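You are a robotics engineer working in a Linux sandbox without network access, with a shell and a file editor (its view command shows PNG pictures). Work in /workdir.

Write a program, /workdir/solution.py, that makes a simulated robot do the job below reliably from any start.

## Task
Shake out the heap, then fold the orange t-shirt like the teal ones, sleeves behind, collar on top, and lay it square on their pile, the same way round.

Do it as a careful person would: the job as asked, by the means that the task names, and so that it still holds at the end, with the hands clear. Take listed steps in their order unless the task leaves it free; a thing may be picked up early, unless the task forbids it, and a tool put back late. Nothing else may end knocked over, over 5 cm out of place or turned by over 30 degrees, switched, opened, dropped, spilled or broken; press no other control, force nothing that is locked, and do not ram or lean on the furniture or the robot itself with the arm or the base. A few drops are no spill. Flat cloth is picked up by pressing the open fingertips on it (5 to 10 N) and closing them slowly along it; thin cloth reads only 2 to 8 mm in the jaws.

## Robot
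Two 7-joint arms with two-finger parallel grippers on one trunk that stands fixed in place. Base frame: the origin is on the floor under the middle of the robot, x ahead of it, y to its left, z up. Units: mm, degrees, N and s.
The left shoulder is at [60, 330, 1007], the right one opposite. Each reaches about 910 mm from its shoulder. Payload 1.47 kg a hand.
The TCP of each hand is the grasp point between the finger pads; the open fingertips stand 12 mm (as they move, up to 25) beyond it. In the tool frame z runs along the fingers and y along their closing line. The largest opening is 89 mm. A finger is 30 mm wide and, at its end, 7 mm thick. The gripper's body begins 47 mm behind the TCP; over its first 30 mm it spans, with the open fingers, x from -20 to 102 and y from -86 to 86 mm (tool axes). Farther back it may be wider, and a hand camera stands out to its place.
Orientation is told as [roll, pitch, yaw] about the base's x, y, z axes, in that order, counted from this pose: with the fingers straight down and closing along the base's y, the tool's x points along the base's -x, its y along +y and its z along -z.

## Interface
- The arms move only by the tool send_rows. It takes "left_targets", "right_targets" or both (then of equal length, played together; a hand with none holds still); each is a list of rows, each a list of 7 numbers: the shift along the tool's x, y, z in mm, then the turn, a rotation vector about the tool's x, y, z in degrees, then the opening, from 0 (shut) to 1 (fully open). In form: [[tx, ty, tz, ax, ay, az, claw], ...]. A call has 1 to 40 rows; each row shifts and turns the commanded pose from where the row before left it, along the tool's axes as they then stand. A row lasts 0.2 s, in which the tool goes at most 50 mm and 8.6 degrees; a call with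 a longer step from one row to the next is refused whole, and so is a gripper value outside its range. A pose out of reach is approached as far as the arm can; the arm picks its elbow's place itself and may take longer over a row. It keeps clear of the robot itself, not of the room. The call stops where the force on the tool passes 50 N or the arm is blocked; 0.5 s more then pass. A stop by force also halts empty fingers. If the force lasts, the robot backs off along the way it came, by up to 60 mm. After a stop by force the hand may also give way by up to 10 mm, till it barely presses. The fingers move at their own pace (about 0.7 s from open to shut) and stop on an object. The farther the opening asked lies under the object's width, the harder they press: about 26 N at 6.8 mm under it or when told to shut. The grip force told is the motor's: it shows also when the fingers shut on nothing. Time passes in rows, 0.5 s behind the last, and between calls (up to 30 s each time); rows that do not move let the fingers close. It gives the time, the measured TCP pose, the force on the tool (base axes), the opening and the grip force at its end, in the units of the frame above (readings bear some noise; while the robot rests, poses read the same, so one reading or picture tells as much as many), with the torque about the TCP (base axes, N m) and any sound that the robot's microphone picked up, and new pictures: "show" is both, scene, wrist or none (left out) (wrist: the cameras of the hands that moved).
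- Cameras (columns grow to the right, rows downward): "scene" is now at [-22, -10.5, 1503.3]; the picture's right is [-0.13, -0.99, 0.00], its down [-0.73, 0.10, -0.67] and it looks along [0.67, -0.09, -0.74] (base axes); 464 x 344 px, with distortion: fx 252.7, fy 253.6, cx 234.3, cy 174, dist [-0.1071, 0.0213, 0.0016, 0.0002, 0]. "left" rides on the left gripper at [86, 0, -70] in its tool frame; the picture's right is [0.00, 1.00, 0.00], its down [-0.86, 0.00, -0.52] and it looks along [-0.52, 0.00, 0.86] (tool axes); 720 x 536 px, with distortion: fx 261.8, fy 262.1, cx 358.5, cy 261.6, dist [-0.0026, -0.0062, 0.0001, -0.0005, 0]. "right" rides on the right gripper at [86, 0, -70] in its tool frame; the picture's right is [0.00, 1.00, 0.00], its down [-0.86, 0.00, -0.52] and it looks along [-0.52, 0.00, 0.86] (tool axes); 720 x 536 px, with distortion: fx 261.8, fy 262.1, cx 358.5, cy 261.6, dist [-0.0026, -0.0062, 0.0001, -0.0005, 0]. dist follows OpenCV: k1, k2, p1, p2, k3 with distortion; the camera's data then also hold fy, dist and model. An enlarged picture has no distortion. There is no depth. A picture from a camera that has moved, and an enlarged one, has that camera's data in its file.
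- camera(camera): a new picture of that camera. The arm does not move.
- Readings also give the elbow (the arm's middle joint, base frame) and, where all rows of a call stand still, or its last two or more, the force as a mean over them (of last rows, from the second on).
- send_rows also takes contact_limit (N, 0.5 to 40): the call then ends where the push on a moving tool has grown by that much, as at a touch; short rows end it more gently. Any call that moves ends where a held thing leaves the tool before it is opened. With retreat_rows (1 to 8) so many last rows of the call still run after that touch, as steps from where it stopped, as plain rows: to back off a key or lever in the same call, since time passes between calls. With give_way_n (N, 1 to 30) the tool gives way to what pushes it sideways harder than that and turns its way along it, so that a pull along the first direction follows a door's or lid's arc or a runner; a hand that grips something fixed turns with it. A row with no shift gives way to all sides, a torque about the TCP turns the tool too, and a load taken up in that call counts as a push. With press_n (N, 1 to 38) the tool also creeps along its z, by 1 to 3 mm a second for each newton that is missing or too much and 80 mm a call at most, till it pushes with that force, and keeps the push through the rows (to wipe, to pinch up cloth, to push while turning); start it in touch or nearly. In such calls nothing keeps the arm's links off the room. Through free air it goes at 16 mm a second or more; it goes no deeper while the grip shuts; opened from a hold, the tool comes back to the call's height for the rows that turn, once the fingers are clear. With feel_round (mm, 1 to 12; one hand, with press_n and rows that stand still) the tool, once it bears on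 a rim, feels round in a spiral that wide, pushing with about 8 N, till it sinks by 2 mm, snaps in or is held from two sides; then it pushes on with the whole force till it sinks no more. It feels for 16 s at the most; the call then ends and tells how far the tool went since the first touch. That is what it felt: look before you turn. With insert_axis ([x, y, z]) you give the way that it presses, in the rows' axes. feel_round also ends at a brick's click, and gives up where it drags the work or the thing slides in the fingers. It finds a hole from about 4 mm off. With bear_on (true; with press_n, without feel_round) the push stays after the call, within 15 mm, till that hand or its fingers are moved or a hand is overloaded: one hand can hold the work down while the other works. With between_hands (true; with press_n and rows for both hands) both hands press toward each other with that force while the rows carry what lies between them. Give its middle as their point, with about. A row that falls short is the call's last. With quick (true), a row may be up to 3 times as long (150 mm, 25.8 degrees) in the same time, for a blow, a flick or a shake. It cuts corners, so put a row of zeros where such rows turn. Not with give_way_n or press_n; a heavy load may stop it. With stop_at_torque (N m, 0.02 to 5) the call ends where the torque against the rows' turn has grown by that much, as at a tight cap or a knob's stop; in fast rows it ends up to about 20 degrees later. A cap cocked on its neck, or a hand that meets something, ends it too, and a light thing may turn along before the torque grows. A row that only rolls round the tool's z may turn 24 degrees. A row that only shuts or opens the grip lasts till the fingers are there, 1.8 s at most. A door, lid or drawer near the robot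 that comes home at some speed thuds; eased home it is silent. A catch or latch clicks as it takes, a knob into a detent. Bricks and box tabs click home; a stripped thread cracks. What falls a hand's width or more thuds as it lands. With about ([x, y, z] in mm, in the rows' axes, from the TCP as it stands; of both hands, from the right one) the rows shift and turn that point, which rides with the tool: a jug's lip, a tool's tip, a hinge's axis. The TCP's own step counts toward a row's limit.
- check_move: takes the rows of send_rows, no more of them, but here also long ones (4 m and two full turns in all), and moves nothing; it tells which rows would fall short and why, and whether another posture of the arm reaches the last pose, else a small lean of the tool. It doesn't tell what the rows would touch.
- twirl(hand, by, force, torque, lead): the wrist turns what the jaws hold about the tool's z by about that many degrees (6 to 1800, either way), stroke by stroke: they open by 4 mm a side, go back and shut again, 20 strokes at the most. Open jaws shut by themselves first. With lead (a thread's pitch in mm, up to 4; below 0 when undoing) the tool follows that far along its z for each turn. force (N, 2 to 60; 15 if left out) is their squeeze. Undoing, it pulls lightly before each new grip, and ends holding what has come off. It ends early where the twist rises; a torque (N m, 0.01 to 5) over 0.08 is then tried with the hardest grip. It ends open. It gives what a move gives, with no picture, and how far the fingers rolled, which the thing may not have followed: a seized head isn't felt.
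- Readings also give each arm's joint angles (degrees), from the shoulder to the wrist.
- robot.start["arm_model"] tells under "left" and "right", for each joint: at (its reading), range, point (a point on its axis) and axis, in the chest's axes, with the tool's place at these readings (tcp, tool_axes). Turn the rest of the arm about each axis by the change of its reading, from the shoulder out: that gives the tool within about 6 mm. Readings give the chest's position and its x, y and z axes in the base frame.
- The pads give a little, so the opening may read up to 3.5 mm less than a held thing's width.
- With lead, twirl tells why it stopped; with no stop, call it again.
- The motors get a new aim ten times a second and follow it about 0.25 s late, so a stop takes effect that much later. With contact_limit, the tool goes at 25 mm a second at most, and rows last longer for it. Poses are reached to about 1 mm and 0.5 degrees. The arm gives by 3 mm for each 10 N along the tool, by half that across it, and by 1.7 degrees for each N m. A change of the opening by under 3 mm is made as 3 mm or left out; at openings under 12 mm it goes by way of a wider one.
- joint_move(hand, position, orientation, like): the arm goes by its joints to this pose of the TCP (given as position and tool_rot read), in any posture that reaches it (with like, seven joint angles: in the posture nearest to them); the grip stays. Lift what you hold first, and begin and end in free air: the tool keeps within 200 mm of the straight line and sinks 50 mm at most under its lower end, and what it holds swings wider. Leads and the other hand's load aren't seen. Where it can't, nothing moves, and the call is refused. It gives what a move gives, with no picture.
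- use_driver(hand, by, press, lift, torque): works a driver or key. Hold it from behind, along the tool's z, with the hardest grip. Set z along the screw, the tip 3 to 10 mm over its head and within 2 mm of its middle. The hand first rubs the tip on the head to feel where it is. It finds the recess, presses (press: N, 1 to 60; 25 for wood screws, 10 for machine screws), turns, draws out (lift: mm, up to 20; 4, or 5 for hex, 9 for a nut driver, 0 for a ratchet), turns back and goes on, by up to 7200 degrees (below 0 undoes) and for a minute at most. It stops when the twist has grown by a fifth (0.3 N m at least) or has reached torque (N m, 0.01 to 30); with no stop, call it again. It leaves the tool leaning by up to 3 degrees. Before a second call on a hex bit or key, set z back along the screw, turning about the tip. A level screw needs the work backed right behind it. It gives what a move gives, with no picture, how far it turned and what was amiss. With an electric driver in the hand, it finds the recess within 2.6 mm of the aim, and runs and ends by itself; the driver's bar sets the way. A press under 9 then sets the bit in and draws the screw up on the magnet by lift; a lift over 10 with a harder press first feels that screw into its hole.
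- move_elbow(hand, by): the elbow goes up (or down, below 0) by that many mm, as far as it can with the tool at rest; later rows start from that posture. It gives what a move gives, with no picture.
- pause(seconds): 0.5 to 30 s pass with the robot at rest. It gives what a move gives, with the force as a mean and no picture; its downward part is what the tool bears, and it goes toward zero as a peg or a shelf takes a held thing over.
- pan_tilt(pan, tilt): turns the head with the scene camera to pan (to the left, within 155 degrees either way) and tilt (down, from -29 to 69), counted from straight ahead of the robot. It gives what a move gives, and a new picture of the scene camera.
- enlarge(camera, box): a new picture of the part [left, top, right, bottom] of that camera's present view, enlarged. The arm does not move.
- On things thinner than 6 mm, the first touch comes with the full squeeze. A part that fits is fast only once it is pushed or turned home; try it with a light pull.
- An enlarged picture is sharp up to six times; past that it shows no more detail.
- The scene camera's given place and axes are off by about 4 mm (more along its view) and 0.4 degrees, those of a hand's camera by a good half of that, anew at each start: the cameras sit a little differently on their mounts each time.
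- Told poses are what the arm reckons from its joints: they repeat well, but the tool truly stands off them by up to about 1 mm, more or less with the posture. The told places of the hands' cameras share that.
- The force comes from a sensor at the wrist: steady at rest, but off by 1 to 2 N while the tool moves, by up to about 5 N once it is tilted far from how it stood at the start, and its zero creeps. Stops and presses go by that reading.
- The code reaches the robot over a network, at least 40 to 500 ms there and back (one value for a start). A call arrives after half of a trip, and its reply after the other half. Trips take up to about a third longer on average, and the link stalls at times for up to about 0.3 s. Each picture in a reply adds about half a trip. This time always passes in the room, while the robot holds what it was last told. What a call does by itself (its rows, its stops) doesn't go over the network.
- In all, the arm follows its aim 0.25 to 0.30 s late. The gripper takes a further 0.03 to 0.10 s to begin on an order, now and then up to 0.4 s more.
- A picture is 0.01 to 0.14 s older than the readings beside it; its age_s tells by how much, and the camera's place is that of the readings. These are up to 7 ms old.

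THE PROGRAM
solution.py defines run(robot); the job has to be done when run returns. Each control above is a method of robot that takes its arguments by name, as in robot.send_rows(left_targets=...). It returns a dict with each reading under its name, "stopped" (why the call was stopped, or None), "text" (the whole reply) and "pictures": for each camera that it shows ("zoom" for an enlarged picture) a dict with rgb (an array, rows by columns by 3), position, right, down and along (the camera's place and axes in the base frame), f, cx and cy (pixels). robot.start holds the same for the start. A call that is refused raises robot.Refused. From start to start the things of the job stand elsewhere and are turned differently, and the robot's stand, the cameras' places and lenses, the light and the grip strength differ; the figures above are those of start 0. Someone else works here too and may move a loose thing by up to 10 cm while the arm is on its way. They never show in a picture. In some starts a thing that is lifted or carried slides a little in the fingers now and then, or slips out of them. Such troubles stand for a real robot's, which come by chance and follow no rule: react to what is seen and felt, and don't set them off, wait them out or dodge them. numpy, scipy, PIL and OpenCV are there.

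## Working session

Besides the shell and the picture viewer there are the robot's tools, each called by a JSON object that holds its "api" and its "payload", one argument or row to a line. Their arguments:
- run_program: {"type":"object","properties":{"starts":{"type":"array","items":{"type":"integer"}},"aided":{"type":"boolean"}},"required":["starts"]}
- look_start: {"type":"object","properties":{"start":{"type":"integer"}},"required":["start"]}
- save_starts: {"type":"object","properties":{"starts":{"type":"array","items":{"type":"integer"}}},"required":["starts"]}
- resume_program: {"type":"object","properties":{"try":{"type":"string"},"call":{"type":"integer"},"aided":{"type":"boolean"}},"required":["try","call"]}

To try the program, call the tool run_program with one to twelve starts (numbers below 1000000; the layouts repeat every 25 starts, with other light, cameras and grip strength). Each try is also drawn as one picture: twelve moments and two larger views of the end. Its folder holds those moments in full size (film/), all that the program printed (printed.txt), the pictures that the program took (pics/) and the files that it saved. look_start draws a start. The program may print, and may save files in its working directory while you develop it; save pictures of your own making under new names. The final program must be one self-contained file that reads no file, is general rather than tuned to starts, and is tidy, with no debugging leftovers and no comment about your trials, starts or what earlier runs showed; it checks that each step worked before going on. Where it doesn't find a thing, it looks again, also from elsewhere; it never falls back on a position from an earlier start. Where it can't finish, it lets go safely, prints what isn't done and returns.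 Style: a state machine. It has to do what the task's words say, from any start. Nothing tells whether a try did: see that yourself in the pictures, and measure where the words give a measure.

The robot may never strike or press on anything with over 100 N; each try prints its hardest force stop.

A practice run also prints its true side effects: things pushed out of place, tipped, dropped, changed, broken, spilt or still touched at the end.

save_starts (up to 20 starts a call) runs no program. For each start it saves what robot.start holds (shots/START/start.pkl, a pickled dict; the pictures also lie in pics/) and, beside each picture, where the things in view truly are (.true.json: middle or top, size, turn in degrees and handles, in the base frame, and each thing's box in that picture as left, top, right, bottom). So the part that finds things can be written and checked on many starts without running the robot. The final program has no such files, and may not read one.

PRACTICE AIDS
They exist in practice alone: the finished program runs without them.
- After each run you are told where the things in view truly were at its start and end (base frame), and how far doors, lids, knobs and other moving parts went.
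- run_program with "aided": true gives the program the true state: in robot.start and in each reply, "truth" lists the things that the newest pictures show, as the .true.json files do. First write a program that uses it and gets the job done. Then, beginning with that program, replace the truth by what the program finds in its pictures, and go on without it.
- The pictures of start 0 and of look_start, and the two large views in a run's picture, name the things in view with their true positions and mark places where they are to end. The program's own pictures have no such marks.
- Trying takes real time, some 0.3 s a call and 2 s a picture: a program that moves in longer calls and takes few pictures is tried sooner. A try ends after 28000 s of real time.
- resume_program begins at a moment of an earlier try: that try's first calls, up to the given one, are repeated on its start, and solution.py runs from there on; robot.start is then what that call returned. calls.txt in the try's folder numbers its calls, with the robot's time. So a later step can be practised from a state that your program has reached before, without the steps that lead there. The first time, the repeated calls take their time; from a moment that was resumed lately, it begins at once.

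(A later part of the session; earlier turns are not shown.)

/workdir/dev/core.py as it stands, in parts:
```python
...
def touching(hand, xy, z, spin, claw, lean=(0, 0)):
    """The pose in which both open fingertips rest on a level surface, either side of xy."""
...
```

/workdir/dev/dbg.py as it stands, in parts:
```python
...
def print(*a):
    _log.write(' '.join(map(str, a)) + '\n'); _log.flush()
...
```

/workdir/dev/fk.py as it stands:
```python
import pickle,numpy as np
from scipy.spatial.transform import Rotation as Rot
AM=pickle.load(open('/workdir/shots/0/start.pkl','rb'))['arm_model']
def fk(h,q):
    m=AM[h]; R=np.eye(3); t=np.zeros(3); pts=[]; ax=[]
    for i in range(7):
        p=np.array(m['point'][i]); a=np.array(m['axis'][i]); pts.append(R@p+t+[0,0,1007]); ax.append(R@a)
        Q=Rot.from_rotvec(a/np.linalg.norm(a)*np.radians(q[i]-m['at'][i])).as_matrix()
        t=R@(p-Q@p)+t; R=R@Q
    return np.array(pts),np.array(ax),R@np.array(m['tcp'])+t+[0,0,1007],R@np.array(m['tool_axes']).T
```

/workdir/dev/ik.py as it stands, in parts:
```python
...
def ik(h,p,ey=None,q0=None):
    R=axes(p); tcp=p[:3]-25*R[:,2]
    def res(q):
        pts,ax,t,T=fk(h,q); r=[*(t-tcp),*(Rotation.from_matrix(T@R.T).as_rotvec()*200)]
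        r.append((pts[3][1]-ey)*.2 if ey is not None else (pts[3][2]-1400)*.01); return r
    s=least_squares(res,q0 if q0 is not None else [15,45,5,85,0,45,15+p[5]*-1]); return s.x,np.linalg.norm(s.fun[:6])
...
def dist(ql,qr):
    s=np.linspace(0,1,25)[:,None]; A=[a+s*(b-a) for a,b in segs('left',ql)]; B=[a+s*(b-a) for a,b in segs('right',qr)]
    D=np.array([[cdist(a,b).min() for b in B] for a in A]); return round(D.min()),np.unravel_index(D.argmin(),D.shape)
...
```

View /tmp/m.png

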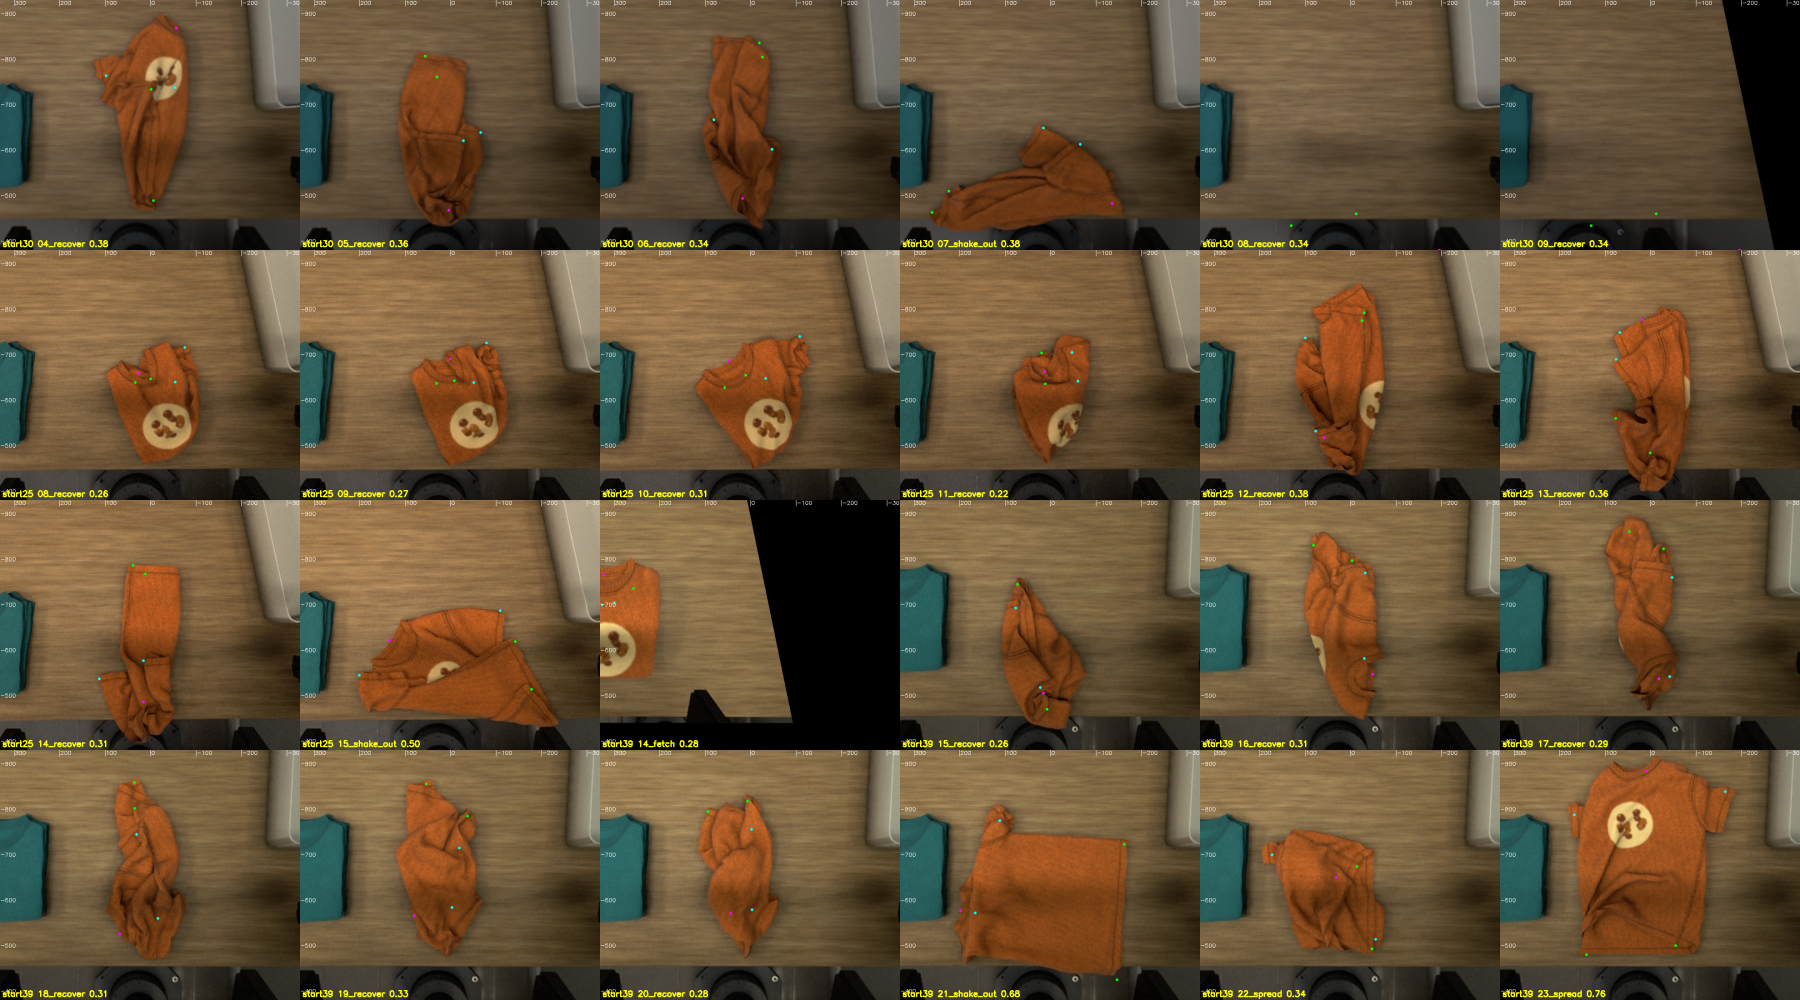

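```bash
cd /workdir; grep -v '^     T' runs/017_start39/log.txt | sed -e 's/ q\[[^]]*\]//g' | grep -B7 'no cloth' | cut -c1-190; for s in 25 26 27 30 32 33 35 37 38 39 45 47; do echo $s $(grep -h find_hanging runs/017_start$s/log.txt | sed -e 's/.*depth=\([0-9]*\).*middle=\(-*[0-9]*\).*seen=\(.\).*/\1,\2,\3/'); done; for s in 25 26 27 32 33 35 37 38 39 45 47; do echo $s $(grep -h strip runs/017_start$s/log.txt | sed -n 3p); done; grep -c meet runs/017*/log.txt
```

```text
#117 pinch<take<take_ends<shake_out t=269.7 w=1332 l [540, 270, 940] op37.2 F[0.3, 0.0, 0.2] e321 | r [467, -20, 749] op4.1 F[-1.1, -0.3, 6.8] e-238
#118 take_ends<shake_out t=271.6 w=1348 l [540, 270, 940] op37.2 F[0.1, -0.2, 0.0] e321 | r [668, -138, 773] op3.6 F[-0.5, -0.6, 0.6] e-264
#119 take<take_ends<shake_out t=273.7 w=1364 l [751, 65, 874] op37.2 F[0.5, -0.4, 1.3] e230 | r [667, -138, 772] op3.6 F[-0.1, 0.0, -0.2] e-264
   still [750.09  65.48] 0.95 0.23
#120 pinch<take<take_ends t=276.5 w=1382 l [749, 67, 747] op37.2 F[0.3, -0.2, 0.0] e225 | r [667, -138, 772] op3.6 F[0.0, 0.0, -0.1] e-264
#121 pinch<take<take_ends<shake_out t=277.7 w=1391 l [751, 67, 743] op37.2 F[-1.2, 0.3, 4.6] e224 | r [667, -138, 772] op3.6 F[-0.2, -0.3, -0.2] e-264
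#122 pinch<take<take_ends<shake_out t=279.6 w=1405 l [752, 62, 743] op0.0 F[-1.0, 2.7, 7.8] e222 | r [667, -138, 772] op3.6 F[-0.1, -0.3, 0.1] e-264
shake_out: no cloth in the left hand
--
#136 take_ends<shake_out t=311.2 w=1541 l [540, 275, 941] op37.2 F[0.3, -0.3, 0.1] e322 | r [768, -137, 766] op3.2 F[0.5, -0.2, 0.7] e-262
#137 take<take_ends<shake_out t=313.8 w=1557 l [853, 62, 877] op37.2 F[-0.2, 0.1, -0.3] e222 | r [768, -138, 767] op3.2 F[-0.2, -0.4, 0.1] e-263
   still [853.49  63.48] 0.84 0.17
#138 pinch<take<take_ends t=315.9 w=1569 l [854, 64, 757] op37.2 F[0.2, 0.2, -0.2] e215 | r [768, -138, 767] op3.2 F[0.0, -0.2, 0.2] e-263
#139 pinch<take<take_ends<shake_out t=317.2 w=1577 l [859, 64, 749] op37.2 F[0.0, 0.2, 0.0] e217 | r [768, -138, 767] op3.2 F[-0.3, -0.4, 0.2] e-263
#140 pinch<take<take_ends<shake_out t=318.4 w=1584 l [862, 63, 749] op37.6 F[-3.2, 0.1, 5.3] e217 | r [768, -138, 767] op3.2 F[-0.1, -0.1, 0.1] e-263
#141 pinch<take<take_ends<shake_out t=320.2 w=1592 l [865, 59, 749] op0.0 F[-0.4, 3.3, 5.9] e216 | r [768, -138, 767] op3.2 F[-0.4, -0.2, 0.2] e-263
shake_out: no cloth in the left hand
--
#170 take_ends<shake_out t=388.2 w=1878 l [540, 296, 939] op37.2 F[0.1, -0.2, -0.2] e325 | r [775, -165, 765] op4.4 F[-0.2, -0.3, -0.2] e-272
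#171 take<take_ends<shake_out t=391.0 w=1894 l [860, 36, 880] op37.2 F[0.5, -0.5, -0.3] e207 | r [776, -165, 765] op4.4 F[0.0, -0.5, 0.1] e-272
   still [860.58  35.74] 0.76 0.1
#172 pinch<take<take_ends t=393.2 w=1905 l [861, 36, 758] op37.2 F[0.0, 0.1, -0.2] e200 | r [776, -165, 765] op4.4 F[-0.4, -0.4, 0.1] e-272
#173 pinch<take<take_ends<shake_out t=394.5 w=1911 l [867, 36, 751] op37.2 F[0.0, -0.3, 0.1] e203 | r [775, -165, 765] op4.4 F[-0.1, 0.0, 0.1] e-272
#174 pinch<take<take_ends<shake_out t=395.7 w=1918 l [871, 35, 751] op37.2 F[-3.0, 0.3, 5.4] e205 | r [775, -165, 765] op4.4 F[-0.2, -0.1, 0.2] e-272
#175 pinch<take<take_ends<shake_out t=397.6 w=1926 l [874, 30, 751] op0.0 F[-1.5, 2.8, 6.1] e206 | r [775, -165, 766] op4.4 F[-0.3, -0.2, 0.0] e-272
shake_out: no cloth in the left hand
--
#189 take_ends<shake_out t=430.4 w=2040 l [540, 308, 939] op37.6 F[0.0, -0.1, -0.3] e326 | r [773, -153, 765] op4.4 F[0.7, -0.1, -0.1] e-266
#190 take<take_ends<shake_out t=433.7 w=2058 l [858, 51, 880] op37.6 F[0.2, -0.3, -0.3] e212 | r [773, -152, 765] op4.4 F[0.1, -0.4, 0.1] e-266
   still [859.5   50.03] 0.85 0.14
#191 pinch<take<take_ends t=435.8 w=2070 l [860, 50, 757] op37.6 F[0.0, -0.4, -0.3] e205 | r [773, -152, 765] op4.4 F[0.1, -0.2, 0.1] e-266
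#192 pinch<take<take_ends<shake_out t=437.1 w=2078 l [866, 50, 750] op37.6 F[-0.5, -0.3, 1.1] e208 | r [773, -152, 765] op4.4 F[0.0, -0.1, 0.2] e-266
#193 pinch<take<take_ends<shake_out t=438.5 w=2086 l [870, 49, 750] op38.1 F[-3.4, 0.0, 5.7] e210 | r [773, -152, 765] op4.4 F[0.1, -0.3, 0.0] e-266
#194 pinch<take<take_ends<shake_out t=440.4 w=2097 l [872, 42, 750] op0.0 F[-1.7, 1.2, 7.1] e210 | r [773, -152, 765] op4.4 F[0.1, -0.1, 0.2] e-266
shake_out: no cloth in the left hand
25 304,-19,F 424,4,F 306,31,F 386,-5,F 422,-18,F
26 282,-19,F 408,-7,T 240,28,F 348,0,F 408,20,T 394,20,T 406,7,F
27 270,-16,F 416,8,T 422,13,F 278,14,F 344,23,F 430,-7,T 420,-0,T 424,16,F
30 276,23,F 258,-58,F
32 324,-9,F 434,-1,F 296,-21,F 358,-8,F 434,4,F
33 298,25,F 430,1,F 202,54,F 404,25,F 430,-5,T 426,9,T 426,8,F
35 296,-1,F 292,-6,F 410,5,F
37 302,-15,F 428,3,F
38 272,-17,F 423,-6,T 402,13,F
39 292,22,F 430,-2,F 278,-20,F 428,13,T 428,-14,F 418,-12,F 240,-20,F
45 310,-15,F 424,11,F
47 308,-19,F 430,-1,F
25 strip [-87, -90, -93, -93, -91, -90, -90, -88, -87, -88, -88, -88, -88] [94, 94, 93, 88, 86, 83, 81, 80, 79, 79, 79, 80, 82]
26 strip [-85, -88, -87, -87, -88, -89, -90, -90, -89, -89, -88, -88, -88] [93, 91, 88, 86, 84, 82, 80, 79, 78, 78, 78, 78, 78]
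27 strip [-86, -88, -88, -88, -88, -88, -87, -87, -86, -85, -85, -83, -83] [91, 90, 88, 86, 84, 84, 84, 83, 81, 81, 82, 82, 81]
32 strip [-85, -86, -83, -81, -80, -80, -78, -77, -76, -75, -77, -77, -79] [153, 150, 150, 151, 152, 153, 154, 155, 200, 196, 179, 154, 118]
33 strip [-86, -91, -93, -93, -92, -91, -90, -89, -87, -85, -86, -85, -83] [96, 96, 94, 90, 88, 88, 87, 85, 85, 85, 87, 87, 84]
35 strip [-95, -98, -98, -97, -96, -96, -94, -93, -92, -92, -91, -90, -88] [98, 98, 97, 94, 90, 89, 87, 83, 80, 78, 74, 77, 81]
37 strip [-91, -92, -91, -90, -91, -91, -90, -90, -88, -86, -85, -84, -86] [96, 93, 90, 89, 88, 87, 85, 82, 81, 82, 82, 82, 84]
38 strip [-95, -93, -90, -90, -89, -89, -88, -88, -88, -87, -86, -88, -88] [97, 96, 92, 88, 87, 88, 87, 86, 84, 83, 85, 83, 86]
39 strip [-90, -92, -91, -90, -89, -89, -89, -89, -89, -88, -89, -89, -87] [96, 93, 91, 86, 83, 81, 80, 79, 78, 77, 76, 76, 76]
45 strip [-90, -90, -88, -87, -87, -86, -85, -85, -84, -84, -85, -85, -84] [94, 90, 88, 87, 87, 87, 86, 85, 84, 84, 84, 84, 86]
47 strip [-90, -92, -92, -92, -91, -90, -91, -90, -88, -87, -86, -86, -87] [99, 96, 93, 92, 91, 89, 85, 83, 82, 82, 82, 81, 84]
runs/017_start25/log.txt:0
runs/017_start26/log.txt:0
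runs/017_start27/log.txt:0
runs/017_start30/log.txt:0
runs/017_start32/log.txt:0
runs/017_start33/log.txt:0
runs/017_start35/log.txt:0
runs/017_start37/log.txt:0
runs/017_start38/log.txt:0
runs/017_start39/log.txt:0
runs/017_start45/log.txt:0
runs/017_start47/log.txt:0
```

```bash
cd /workdir; cat > /tmp/b.py <<'E'
import sys; sys.path.insert(0,'/workdir/dev')
from ik import *
np.set_printoptions(precision=0,suppress=True,legacy='1.25')
# right hand near, left hand far by dx, dy to the left
for near in ((500,-150),(500,0),(500,100),(580,-50)):
  for lean in (0,20,37):
    print('near',near,'lean',lean)
    r=touching('right',np.array(near,float),740,0,.42,(lean,0)); qr,_=ik('right',r,None)
    for dy in (0,80,130,180,230):
        out=[]
        for dx in (0,100,150,200,250,300):
            l=touching('left',np.array(near,float)+(dx,dy),740,0,.42); ql,e=ik('left',l,None); out.append('%4d'%dist(ql,qr)[0])
        print('   dy',dy,*out)
E
python3 /tmp/b.py
```

```text
near (500, -150) lean 0
   dy 0    0   50   58   60   50   41
   dy 80   80  124  142  150  154  145
   dy 130  130  163  188  199  205  205
   dy 180  180  206  228  244  251  258
   dy 230  230  251  270  287  294  299
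near (500, -150) lean 20
   dy 0   17  106  111  113   97   59
   dy 80   82  142  182  193  196  188
   dy 130  131  175  212  238  240  244
   dy 180  181  215  245  280  284  284
   dy 230  231  258  284  316  323  324
near (500, -150) lean 37
   dy 0   42  136  163  157  137   84
   dy 80   90  162  204  235  231  221
   dy 130  136  192  231  268  275  271
   dy 180  185  229  262  299  317  313
   dy 230  234  270  299  333  355  352
near (500, 0) lean 0
   dy 0    0   53   76   86   91   98
   dy 80   80  115  133  149  154  158
   dy 130  130  157  172  186  192  194
   dy 180  180  200  212  223  229  230
   dy 230  230  244  253  261  266  266
near (500, 0) lean 20
   dy 0   17  105  125  130  130  131
   dy 80   82  142  173  186  187  186
   dy 130  131  175  206  218  220  219
   dy 180  181  215  240  250  252  251
   dy 230  231  258  274  282  283  281
near (500, 0) lean 37
   dy 0   42  141  183  182  177  172
   dy 80   90  162  207  231  227  222
   dy 130  136  192  231  260  256  251
   dy 180  185  229  262  288  284  278
   dy 230  234  270  299  316  310  304
near (500, 100) lean 0
   dy 0    0   40   62   77   78   77
   dy 80   80  104  117  130  135  133
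   dy 130  130  146  156  165  169  167
   dy 180  180  189  195  201  203  200
   dy 230  230  231  234  237  236  232
near (500, 100) lean 20
   dy 0   17   93  112  119  114  109
   dy 80   82  137  154  164  162  157
   dy 130  131  171  185  193  190  185
   dy 180  181  206  217  222  218  212
   dy 230  230  242  249  251  245  239
near (500, 100) lean 37
   dy 0   42  141  175  175  162  154
   dy 80   90  162  207  213  202  192
   dy 130  136  192  231  236  225  216
   dy 180  185  229  256  260  247  236
   dy 230  234  270  282  283  269  257
near (580, -50) lean 0
   dy 0    0   40   46   50   40   31
   dy 80   80  116  124  128  131  102
   dy 130  130  158  170  175  180  172
   dy 180  180  202  215  219  223  225
   dy 230  230  247  257  261  264  270
near (580, -50) lean 20
   dy 0   17   85   88   91   84   47
   dy 80   82  142  159  160  164  123
   dy 130  131  175  200  202  204  207
   dy 180  181  215  240  242  243  247
   dy 230  231  258  278  280  280  282
near (580, -50) lean 37
   dy 0   42  136  135  130  122   71
   dy 80   90  162  200  196  192  144
   dy 130  136  192  229  234  231  230
   dy 180  185  229  262  271  267  265
   dy 230  234  270  299  304  301  298
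```

```bash
cd /workdir; wc -l dev/core.py; sed -n 1,420p dev/core.py
```

```text
1061 dev/core.py
"""Shake out the orange t-shirt, fold it like the teal ones and lay it on their pile.

The cloth is limp, so every step holds it taut between both hands:
  shake_out  lifts the heap by two far ends, shakes it and draws it out on the table
  spread     does the same by the hem corners: the shirt then lies front up, collar away
  tuck       lifts one side along its fold line and lays it back with the sleeve behind
  stack      lifts the strip at its middle, so that it hangs in half, and lays it on the pile
A look from above follows each step and decides the next. Units: mm, degrees, base frame.
"""
from collections import Counter, namedtuple

import cv2
import numpy as np
from scipy import ndimage
from scipy.spatial.distance import cdist
from scipy.spatial.transform import Rotation

# The robot.
SIDE = {'left': 1, 'right': -1}
OTHER = {'left': 'right', 'right': 'left'}
POSTURE = [10, 18, 2, 100, 0, 60, 12]   # joint angles of a parked arm
SHOULDER = {hand: np.array([60.0, 330.0 * side, 1007.0]) for hand, side in SIDE.items()}
TIP = 25.0              # fingertips beyond the TCP
HAND_LENGTH = 272.0     # wrist joint to fingertips
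WRIST_OFFSET = 76.0
ARM_LENGTH = 630.0      # shoulder to wrist joint, nearly straight
FULL_REACH = 908.0      # shoulder to fingertips, with some freedom left to turn the hand
FARTHEST_PINCH = 870
EMPTY = 0.7             # shut jaws read less than this without cloth
HAND_BODY = np.array([(x, y, -72) for x in (-20, 20) for y in (-72, 72)]        # knuckles and camera, in tool axes
                     + [(x, y, -72) for x in (60, 102) for y in (-25, 25)])

# The shirt.
BODY_WIDTH = 320.0
HEM_GRIP = 295.0        # between the hands, when they hold the hem's corners
HANG_LENGTH = 410.0     # from the pinched hem down to the collar
PRINT_RADIUS = 54.0
PRINT_TO_COLLAR = 165.0
PRINT_TO_HEM = 265.0

# The handling.
PRESS = 7.0             # newtons on the cloth while pinching
PARK_HEIGHT = 180.0
LANE = 9.0              # y of the shirt's middle line, if nothing is in the way
HANG_X = 620.0
HANG_HEIGHT = 460.0
HEM_X = 450.0           # the hem is let go as near to here as the table's edge allows
HEM_BITE = 6.0
TAUT = 1.8
HEM_LEAN = 10.0
HEM_SWEEP = 32.0
RIGHT_LIMIT = -240.0    # low hands stay this side of it
FOLD_SPREAD = 9.0       # a fold settles this far outside the line it was pinched on
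FOLD_ROLL = 6.0         # and the first one this much farther, when the second is drawn out
FOLD_TAPER = 4.0        # the shoulders spread more than the waist
TUCK_CLAW = 0.35
NEAR_LEAN = 37.0
TUCK_PATH = ((10, 22, 9, 15), (62, 69, 18, 30), (122, 130, 18, 30), (122, 130, 18, 30), (60, 62, 18, 22),
             (18, 40, 18, 20), (-8, 20, 14, 16), (-18, 7, 6, 10))       # inward, up, pull, step
TUCK_SWEEP = 20.0
STACK_CLAW = 0.6
STACK_PRESS = 8.0
STACK_BITE = 19.0
STACK_INSET = 11.0
STACK_LEAN = 8.0
STACK_ROLL = 28.0
STACK_EXTRA = 10.0
STACK_PULL = 6.0
STACK_SHORT = 15.0      # the hanging packet reaches this far beyond the leaning fingers
SINK = 9.0
LAY_LEAN = 35.0
MOST_OVERHANG = 16.0
MOST_SHORTFALL = 21.0
MOST_NUDGE = 38.0       # the pile is never slid farther than this

# Top views cover this part of the room, at one pixel a millimetre.
CORNER = np.array([330, -560])
EXTENT = (700, 1180)

MOST_TRIES = {'survey': 4, 'sight_pile': 10, 'shake_out': 30, 'spread': 24, 'tuck': 24, 'nudge': 6, 'stack': 8, 'inspect': 4,
              'fetch': 8, 'recover': 24}


class Trouble(Exception):
    """A step did not go as planned."""


# ---------------------------------------------------------------------------- poses

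def unit(angle):
    return np.array([np.cos(np.radians(angle)), np.sin(np.radians(angle))])


def bearing(vector):
    return float(np.degrees(np.arctan2(vector[1], vector[0])))


def across(vector):
    return np.array([-vector[1], vector[0]])


def wrapped(angle, low=-180.0, period=360.0):
    return (angle - low) % period + low


def pose(xy, z, lean=(0, 0), spin=0.0, claw=0.0):
    """Fingertip place, lean of the fingers from straight down, spin and opening.

    At spin 0 the jaws close along y and the hand's camera is on the far side.
    """
    return np.array([xy[0], xy[1], z, lean[0], lean[1], spin, claw], float)


def shifted(p, by=(0, 0), up=0.0, lean=(0, 0), claw=None):
    return pose(p[:2] + by, p[2] + up, p[3:5] + lean, p[5], p[6] if claw is None else claw)


def axes(p):
    turn = Rotation.from_rotvec([p[4], -p[3], 0], degrees=True) * Rotation.from_euler('z', p[5], degrees=True)
    return turn.as_matrix() @ np.diag([1.0, -1, -1])


def angle_between(a, b):
    return np.degrees(Rotation.from_matrix(a.T @ b).magnitude())


def clearance(p, claw=None):
    """Height of the fingertips' middle above their lowest corner."""
    tool = axes(p)
    return 15 * abs(tool[2, 0]) + (44.5 * (p[6] if claw is None else claw) + 7) * abs(tool[2, 1])


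def arm_span(hand, p):
    """Distance from shoulder to wrist that a pose needs."""
    along = axes(p)[:, 2]
    wrist = p[:3] - HAND_LENGTH * along - SHOULDER[hand]
    ahead = wrist @ along
    return np.hypot(ahead, np.sqrt(max(wrist @ wrist - ahead ** 2, 0)) - WRIST_OFFSET)


def first_in_reach(hand, poses, limit=ARM_LENGTH):
    nearest = None
    for p in poses:
        span = arm_span(hand, p)
        if span <= limit:
            return p
        if nearest is None or span < nearest[0]:
            nearest = span, p
    return nearest[1]


def in_reach(hand, p, way=None, limit=ARM_LENGTH):
    """The pose, with the fingers leaning outward as far as the arm needs."""
    if way is None:
        way = unit(0.6 * bearing(p[:2] - SHOULDER[hand][:2]))
    return first_in_reach(hand, (shifted(p, lean=k * way) for k in range(80)), limit)


def pointing(hand, tip, along, line):
    """A pose with the fingers as near to `along`, and the pinched pleat to `line`, as reach allows."""
    outward = (tip - SHOULDER[hand]) / np.linalg.norm(tip - SHOULDER[hand])

    def blend(share):
        way = (1 - share) * along + share * outward
        lean = unit(bearing(way)) * np.degrees(np.arctan2(np.hypot(way[0], way[1]), -way[2]))
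        tool = axes(pose(tip, tip[2], lean))
        return pose(tip, tip[2], lean, bearing([line @ tool[:, 0], -line @ tool[:, 1]]))

    return first_in_reach(hand, map(blend, np.arange(0, 1, 0.02)))


def touching(hand, xy, z, spin, claw, lean=(0, 0)):
    """The pose in which both open fingertips rest on a level surface, either side of xy."""
    way = unit(spin) * np.sign(unit(spin) @ (xy - SHOULDER[hand][:2]))
    p = in_reach(hand, pose(xy, z + 45, lean, spin, claw), way, ARM_LENGTH - 8)
    tool = axes(p)
    p[:2] += 13 * tool[:2, 0] * np.clip(tool[2, 0] * 4, -1, 1)
    p = in_reach(hand, p, way)
    p[2] = z + clearance(p)
    return p


def abreast(centre, half, z, spins, angle=90.0, lean=(0, 0)):
    """Poses of both hands, `half` either side of a centre; the left one lies toward `angle`."""
    return {hand: in_reach(hand, pose(centre + side * half * unit(angle), z, lean, spins[hand] + angle - 90),
                           limit=ARM_LENGTH - 18)
            for hand, side in SIDE.items()}


# ---------------------------------------------------------------------------- vision

def project(picture, places):
    """Pixel columns and rows of places in the room; negative where the lens does not reach."""
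    offset = np.float32(places) - np.float32(picture['position'])
    depth = np.maximum(offset @ np.float32(picture['along']), 1)
    x, y = (offset @ np.float32(picture[axis]) / depth for axis in ('right', 'down'))
    k1, k2, p1, p2, k3 = map(float, picture.get('dist', [0] * 5))
    r = np.minimum(x * x + y * y, 3.5)
    gain = 1 + r * (k1 + r * (k2 + r * k3))
    column = picture['f'] * (x * gain + 2 * p1 * x * y + p2 * (r + 2 * x * x)) + picture['cx']
    row = picture.get('fy', picture['f']) * (y * gain + p1 * (r + 2 * y * y) + 2 * p2 * x * y) + picture['cy']
    return np.float32(np.where(r < 3.5, column, -9)), np.float32(np.where(r < 3.5, row, -9))


def redraw(pictures, places):
    """Colours of a grid of places; later pictures cover earlier ones, the unseen stays black."""
    rgb = np.zeros(places.shape, np.uint8)
    for picture in pictures:
        column, row = project(picture, places)
        height, width = picture['rgb'].shape[:2]
        seen = (column > 1) & (column < width - 2) & (row > 1) & (row < height - 2)
        rgb[seen] = cv2.remap(np.ascontiguousarray(picture['rgb']), column, row, cv2.INTER_LINEAR)[seen]
    return rgb


def hues(rgb):
    """Log ratios of red to green and of green to blue, which shade hardly changes."""
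    level = np.log(cv2.GaussianBlur(np.float32(rgb), (0, 0), 1.2) + 4)
    return level[..., 0] - level[..., 1], level[..., 1] - level[..., 2]


def detail(rgb):
    level = np.log(np.float32(rgb).sum(2) + 12)
    return cv2.GaussianBlur(level, (0, 0), 1.1) - cv2.GaussianBlur(level, (0, 0), 4)


def disc(radius):
    return cv2.getStructuringElement(cv2.MORPH_ELLIPSE, (2 * radius + 1,) * 2)


def opened(mask, radius):
    return cv2.morphologyEx(np.uint8(mask), cv2.MORPH_OPEN, disc(radius)) > 0


def eroded(mask, radius):
    return cv2.erode(np.uint8(mask), disc(radius)) > 0


def largest_patch(mask, gap):
    mask = cv2.morphologyEx(np.uint8(opened(mask, 2)), cv2.MORPH_CLOSE, disc(gap))
    count, labels, stats, _ = cv2.connectedComponentsWithStats(mask)
    if count < 2:
        return mask > 0
    return ndimage.binary_fill_holes(labels == 1 + np.argmax(stats[1:, cv2.CC_STAT_AREA]))


def points(mask):
    return np.argwhere(mask) + np.float64(CORNER)


def outline(mask):
    contours = cv2.findContours(np.uint8(mask), cv2.RETR_EXTERNAL, cv2.CHAIN_APPROX_NONE)[0]
    return max(contours, key=len)[:, 0, ::-1] + np.float64(CORNER)


def rim_of(mask):
    """The smoothed outline in steps of 2 mm, and its inward normals."""
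    rim = ndimage.gaussian_filter1d(outline(mask), 3, axis=0, mode='wrap')
    way = np.r_[0, np.cumsum(np.linalg.norm(np.diff(rim, axis=0), axis=1))]
    rim = np.stack([np.interp(np.arange(0, way[-1], 2), way, column) for column in rim.T], 1)
    heading = ndimage.gaussian_filter1d(rim, 5, axis=0, order=1, mode='wrap')
    return rim, across(heading.T).T / np.linalg.norm(heading, axis=1)[:, None]


def values_at(image, xy):
    """Values of a top view at an array of places."""
    index = np.float32(np.asarray(xy) - CORNER)
    return ndimage.map_coordinates(np.float32(image), np.moveaxis(index, -1, 0), order=1)


class View:
    """Pictures of one camera as seen from straight above a level plane, with masks by colour."""

    def __init__(self, pictures, z, gap=7):
        x, y = np.indices(EXTENT) + CORNER[:, None, None]
        self.z = z
        self.rgb = redraw(pictures, np.dstack([x, y, np.full(EXTENT, z)]))
        red, yellow = hues(self.rgb)
        lit = self.rgb.max(2) > 28
        brown = lit & (red > 0.05) & (red < 0.55) & (yellow > 0.15)
        if brown.sum() < 2000:
            raise Trouble('the table is not in view')
        self.wood_red = np.median(red[brown])
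        red, yellow = red - self.wood_red, yellow - np.median(yellow[brown])
        self.orange = lit & (red > 0.22) & (yellow > -0.1)
        self.teal = lit & (red < -0.55)
        self.wood = lit & (abs(red) < 0.15) & (abs(yellow) < 0.18)
        self.grey = lit & (yellow < -0.18) & ~self.teal
        self.shirt = largest_patch(self.orange, gap)
        self.print = largest_patch(self.shirt & lit & ~self.orange, 6)


class Frame(namedtuple('Frame', 'origin along')):
    """Coordinates on the table: u runs along a shirt toward its collar, v to the left of that."""

    def at(self, u, v):
        return self.origin + np.multiply.outer(u, self.along) + np.multiply.outer(v, across(self.along))

    def sample(self, mask, us, vs):
        return values_at(mask, self.at(*np.meshgrid(us, vs, indexing='ij')))

    def sides(self, mask, us):
        """Lowest and highest v of the mask at each u."""
        vs = np.arange(-280.0, 281)
        return self.limits(self.sample(mask, us, vs) > 0.5, vs)

    def ends(self, mask, vs):
        """Lowest and highest u of the mask at each v."""
        us = np.arange(-350.0, 501)
        return self.limits(self.sample(mask, us, vs).T > 0.5, us)

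    @staticmethod
    def limits(lines, steps):
        hit = lines.any(1)
        return np.where(hit, steps[lines.argmax(1)], 0), np.where(hit, steps[::-1][lines[:, ::-1].argmax(1)], 0)

    def centred(self, mask, us):
        """The frame, moved onto the line midway between the mask's sides."""
        low, high = self.sides(mask, us)
        even = abs(high - low - np.median(high - low)) < 10
        if even.sum() < 8:
            return self
        slope, offset = np.polyfit(us[even], (low + high)[even] / 2, 1)
        return Frame(self.at(0, offset), unit(bearing(self.along) + np.degrees(np.arctan(slope))))


Pile = namedtuple('Pile', 'frame length width')
Hem = namedtuple('Hem', 'corners inward')
Hanging = namedtuple('Hanging', 'depth middle print_seen')


def surface_height(first, second, mask, heights):
    """The height at which the masked texture of a top view agrees best between two pictures."""
    xy = points(mask)
    xy = xy[::len(xy) // 20000 + 1]
    if len(xy) < 1000:
        raise Trouble('too little is in view to tell its height')
    textures = [(picture, np.clip(detail(picture['rgb']), -0.06, 0.06)) for picture in (first, second)]

    def agreement(z):
        places = np.c_[xy, np.full(len(xy), z)][None]
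        a, b = (cv2.remap(texture, *project(picture, places), cv2.INTER_LINEAR)[0] for picture, texture in textures)
        return a @ b / np.sqrt((a @ a) * (b @ b) + 1e-9)

    return float(max(heights, key=agreement))


def find_pile(view, collar_way=None):
    """The teal pile. Its collar shows as the strongest texture, unless its rough way is given."""
    mask = largest_patch(view.teal, 4)
    if mask.sum() < 15000:
        return None
    centre, _, angle = cv2.minAreaRect(np.float32(outline(mask)))
    if collar_way is None:
        inner = eroded(mask, 12)
        texture = cv2.GaussianBlur(abs(detail(view.rgb)) * inner, (0, 0), 4)
        collar_way = points(texture > np.percentile(texture[inner], 90)).mean(0) - centre
    along = max((unit(angle + 90 * k) for k in range(4)), key=lambda way: way @ collar_way)
    us = np.arange(-80.0, 71, 5)
    frame = Frame(np.array(centre), along).centred(mask, us)
    low, high = frame.sides(mask, us)
    near, far = frame.ends(mask, np.arange(-70.0, 71, 2))
    near, far = np.median(near), far.max()
    return Pile(Frame(frame.at((near + far) / 2, 0), frame.along), far - near, np.percentile(high - low, 80))


def find_hem(view, expected):
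    """Places to pinch at the ends of a straight edge that a single stitch line runs along; else None."""
    rim, inward = rim_of(view.shirt)
    depths = np.arange(-2.0, 30)
    level = values_at(np.log(np.float32(view.rgb).sum(2) + 12), rim + depths[:, None, None] * inward)
    level = ndimage.gaussian_filter(level, (0.6, 2.5), mode=('nearest', 'wrap'))
    dip = np.min([np.roll(level, k, 0) for k in (-6, -5, -4, -3, 3, 4)], 0) - level
    weight = np.interp(depths, (3, 4, 9, 19, 23), (0, 0.5, 1, 1, 0))
    stitch = (np.clip((dip - 0.03) / 0.05, 0, 1) * weight[:, None]).max(0)
    before, after = rim - np.roll(rim, 9, 0), np.roll(rim, -9, 0) - rim
    bend = wrapped(np.degrees(np.arctan2(*after.T[::-1]) - np.arctan2(*before.T[::-1])))
    corner = np.clip(bend / 75, -0.3, 1) + bend / 2000
    total = np.cumsum(np.r_[0, np.tile(stitch - np.maximum(-bend - 20, 0) / 6, 2)])
    first, count = np.meshgrid(np.arange(len(rim)), np.arange(120, 171), indexing='ij')
    last = (first + count) % len(rim)
    chord = np.linalg.norm(rim[last] - rim[first], axis=2)
    score = ((total[first + count] - total[first]) / 155 + 0.2 * (corner[first] + corner[last])
             - 1.5 * (1 - chord / (2 * count)) - np.maximum(chord - BODY_WIDTH + 4, 0) / 100)
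    if expected is not None:
        score += 0.35 * (np.linalg.norm((rim[first] + rim[last]) / 2 - expected, axis=2) < 55)
    best = np.unravel_index(score.argmax(), score.shape)
    if score[best] < 0.78:
        return None
    first, last = first[best], last[best]
    way = unit(bearing(across(rim[last] - rim[first])))
    return Hem([rim[index % len(rim)] + HEM_BITE * way for index in (first + 8, last - 8)], way)


def find_front(view, along, folded_width):
    """The middle line of a shirt lying front up, roughly `along`, with its origin at the print; else None."""
    if view.print.sum() < 0.7 * np.pi * PRINT_RADIUS ** 2:
        return None
    centre = points(view.print).mean(0)
    frame = Frame(centre, along)
    vs, us = np.arange(25.0, 71), np.arange(-230.0, -110, 10)
    for _ in range(3):
        necks = []
        for side in (1, -1):
            far = frame.ends(view.shirt, side * vs)[1]
            necks.append(frame.at(far.max(), side * vs[far > far.max() - 2].mean()))
        collar, waist = np.mean(necks, 0), centre
        if abs(np.linalg.norm(collar - centre) - PRINT_TO_COLLAR) > 25:
            return None
        edges = np.median(frame.sides(view.shirt, us), axis=1)
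        if edges[1] - edges[0] > 0.7 * folded_width:
            halves = np.where(abs(edges) > (BODY_WIDTH + folded_width) / 4, BODY_WIDTH, folded_width) / 2
            waist = frame.at(us.mean(), np.mean(edges - halves * (-1, 1)))
        along = unit(bearing(collar - waist))
        frame = Frame(collar + along * ((centre - collar) @ along), along)
    return frame


def find_ends(view, allowed, side):
    """Places to pinch at the outline's two farthest points, or at its far point and one side's near corner."""
```

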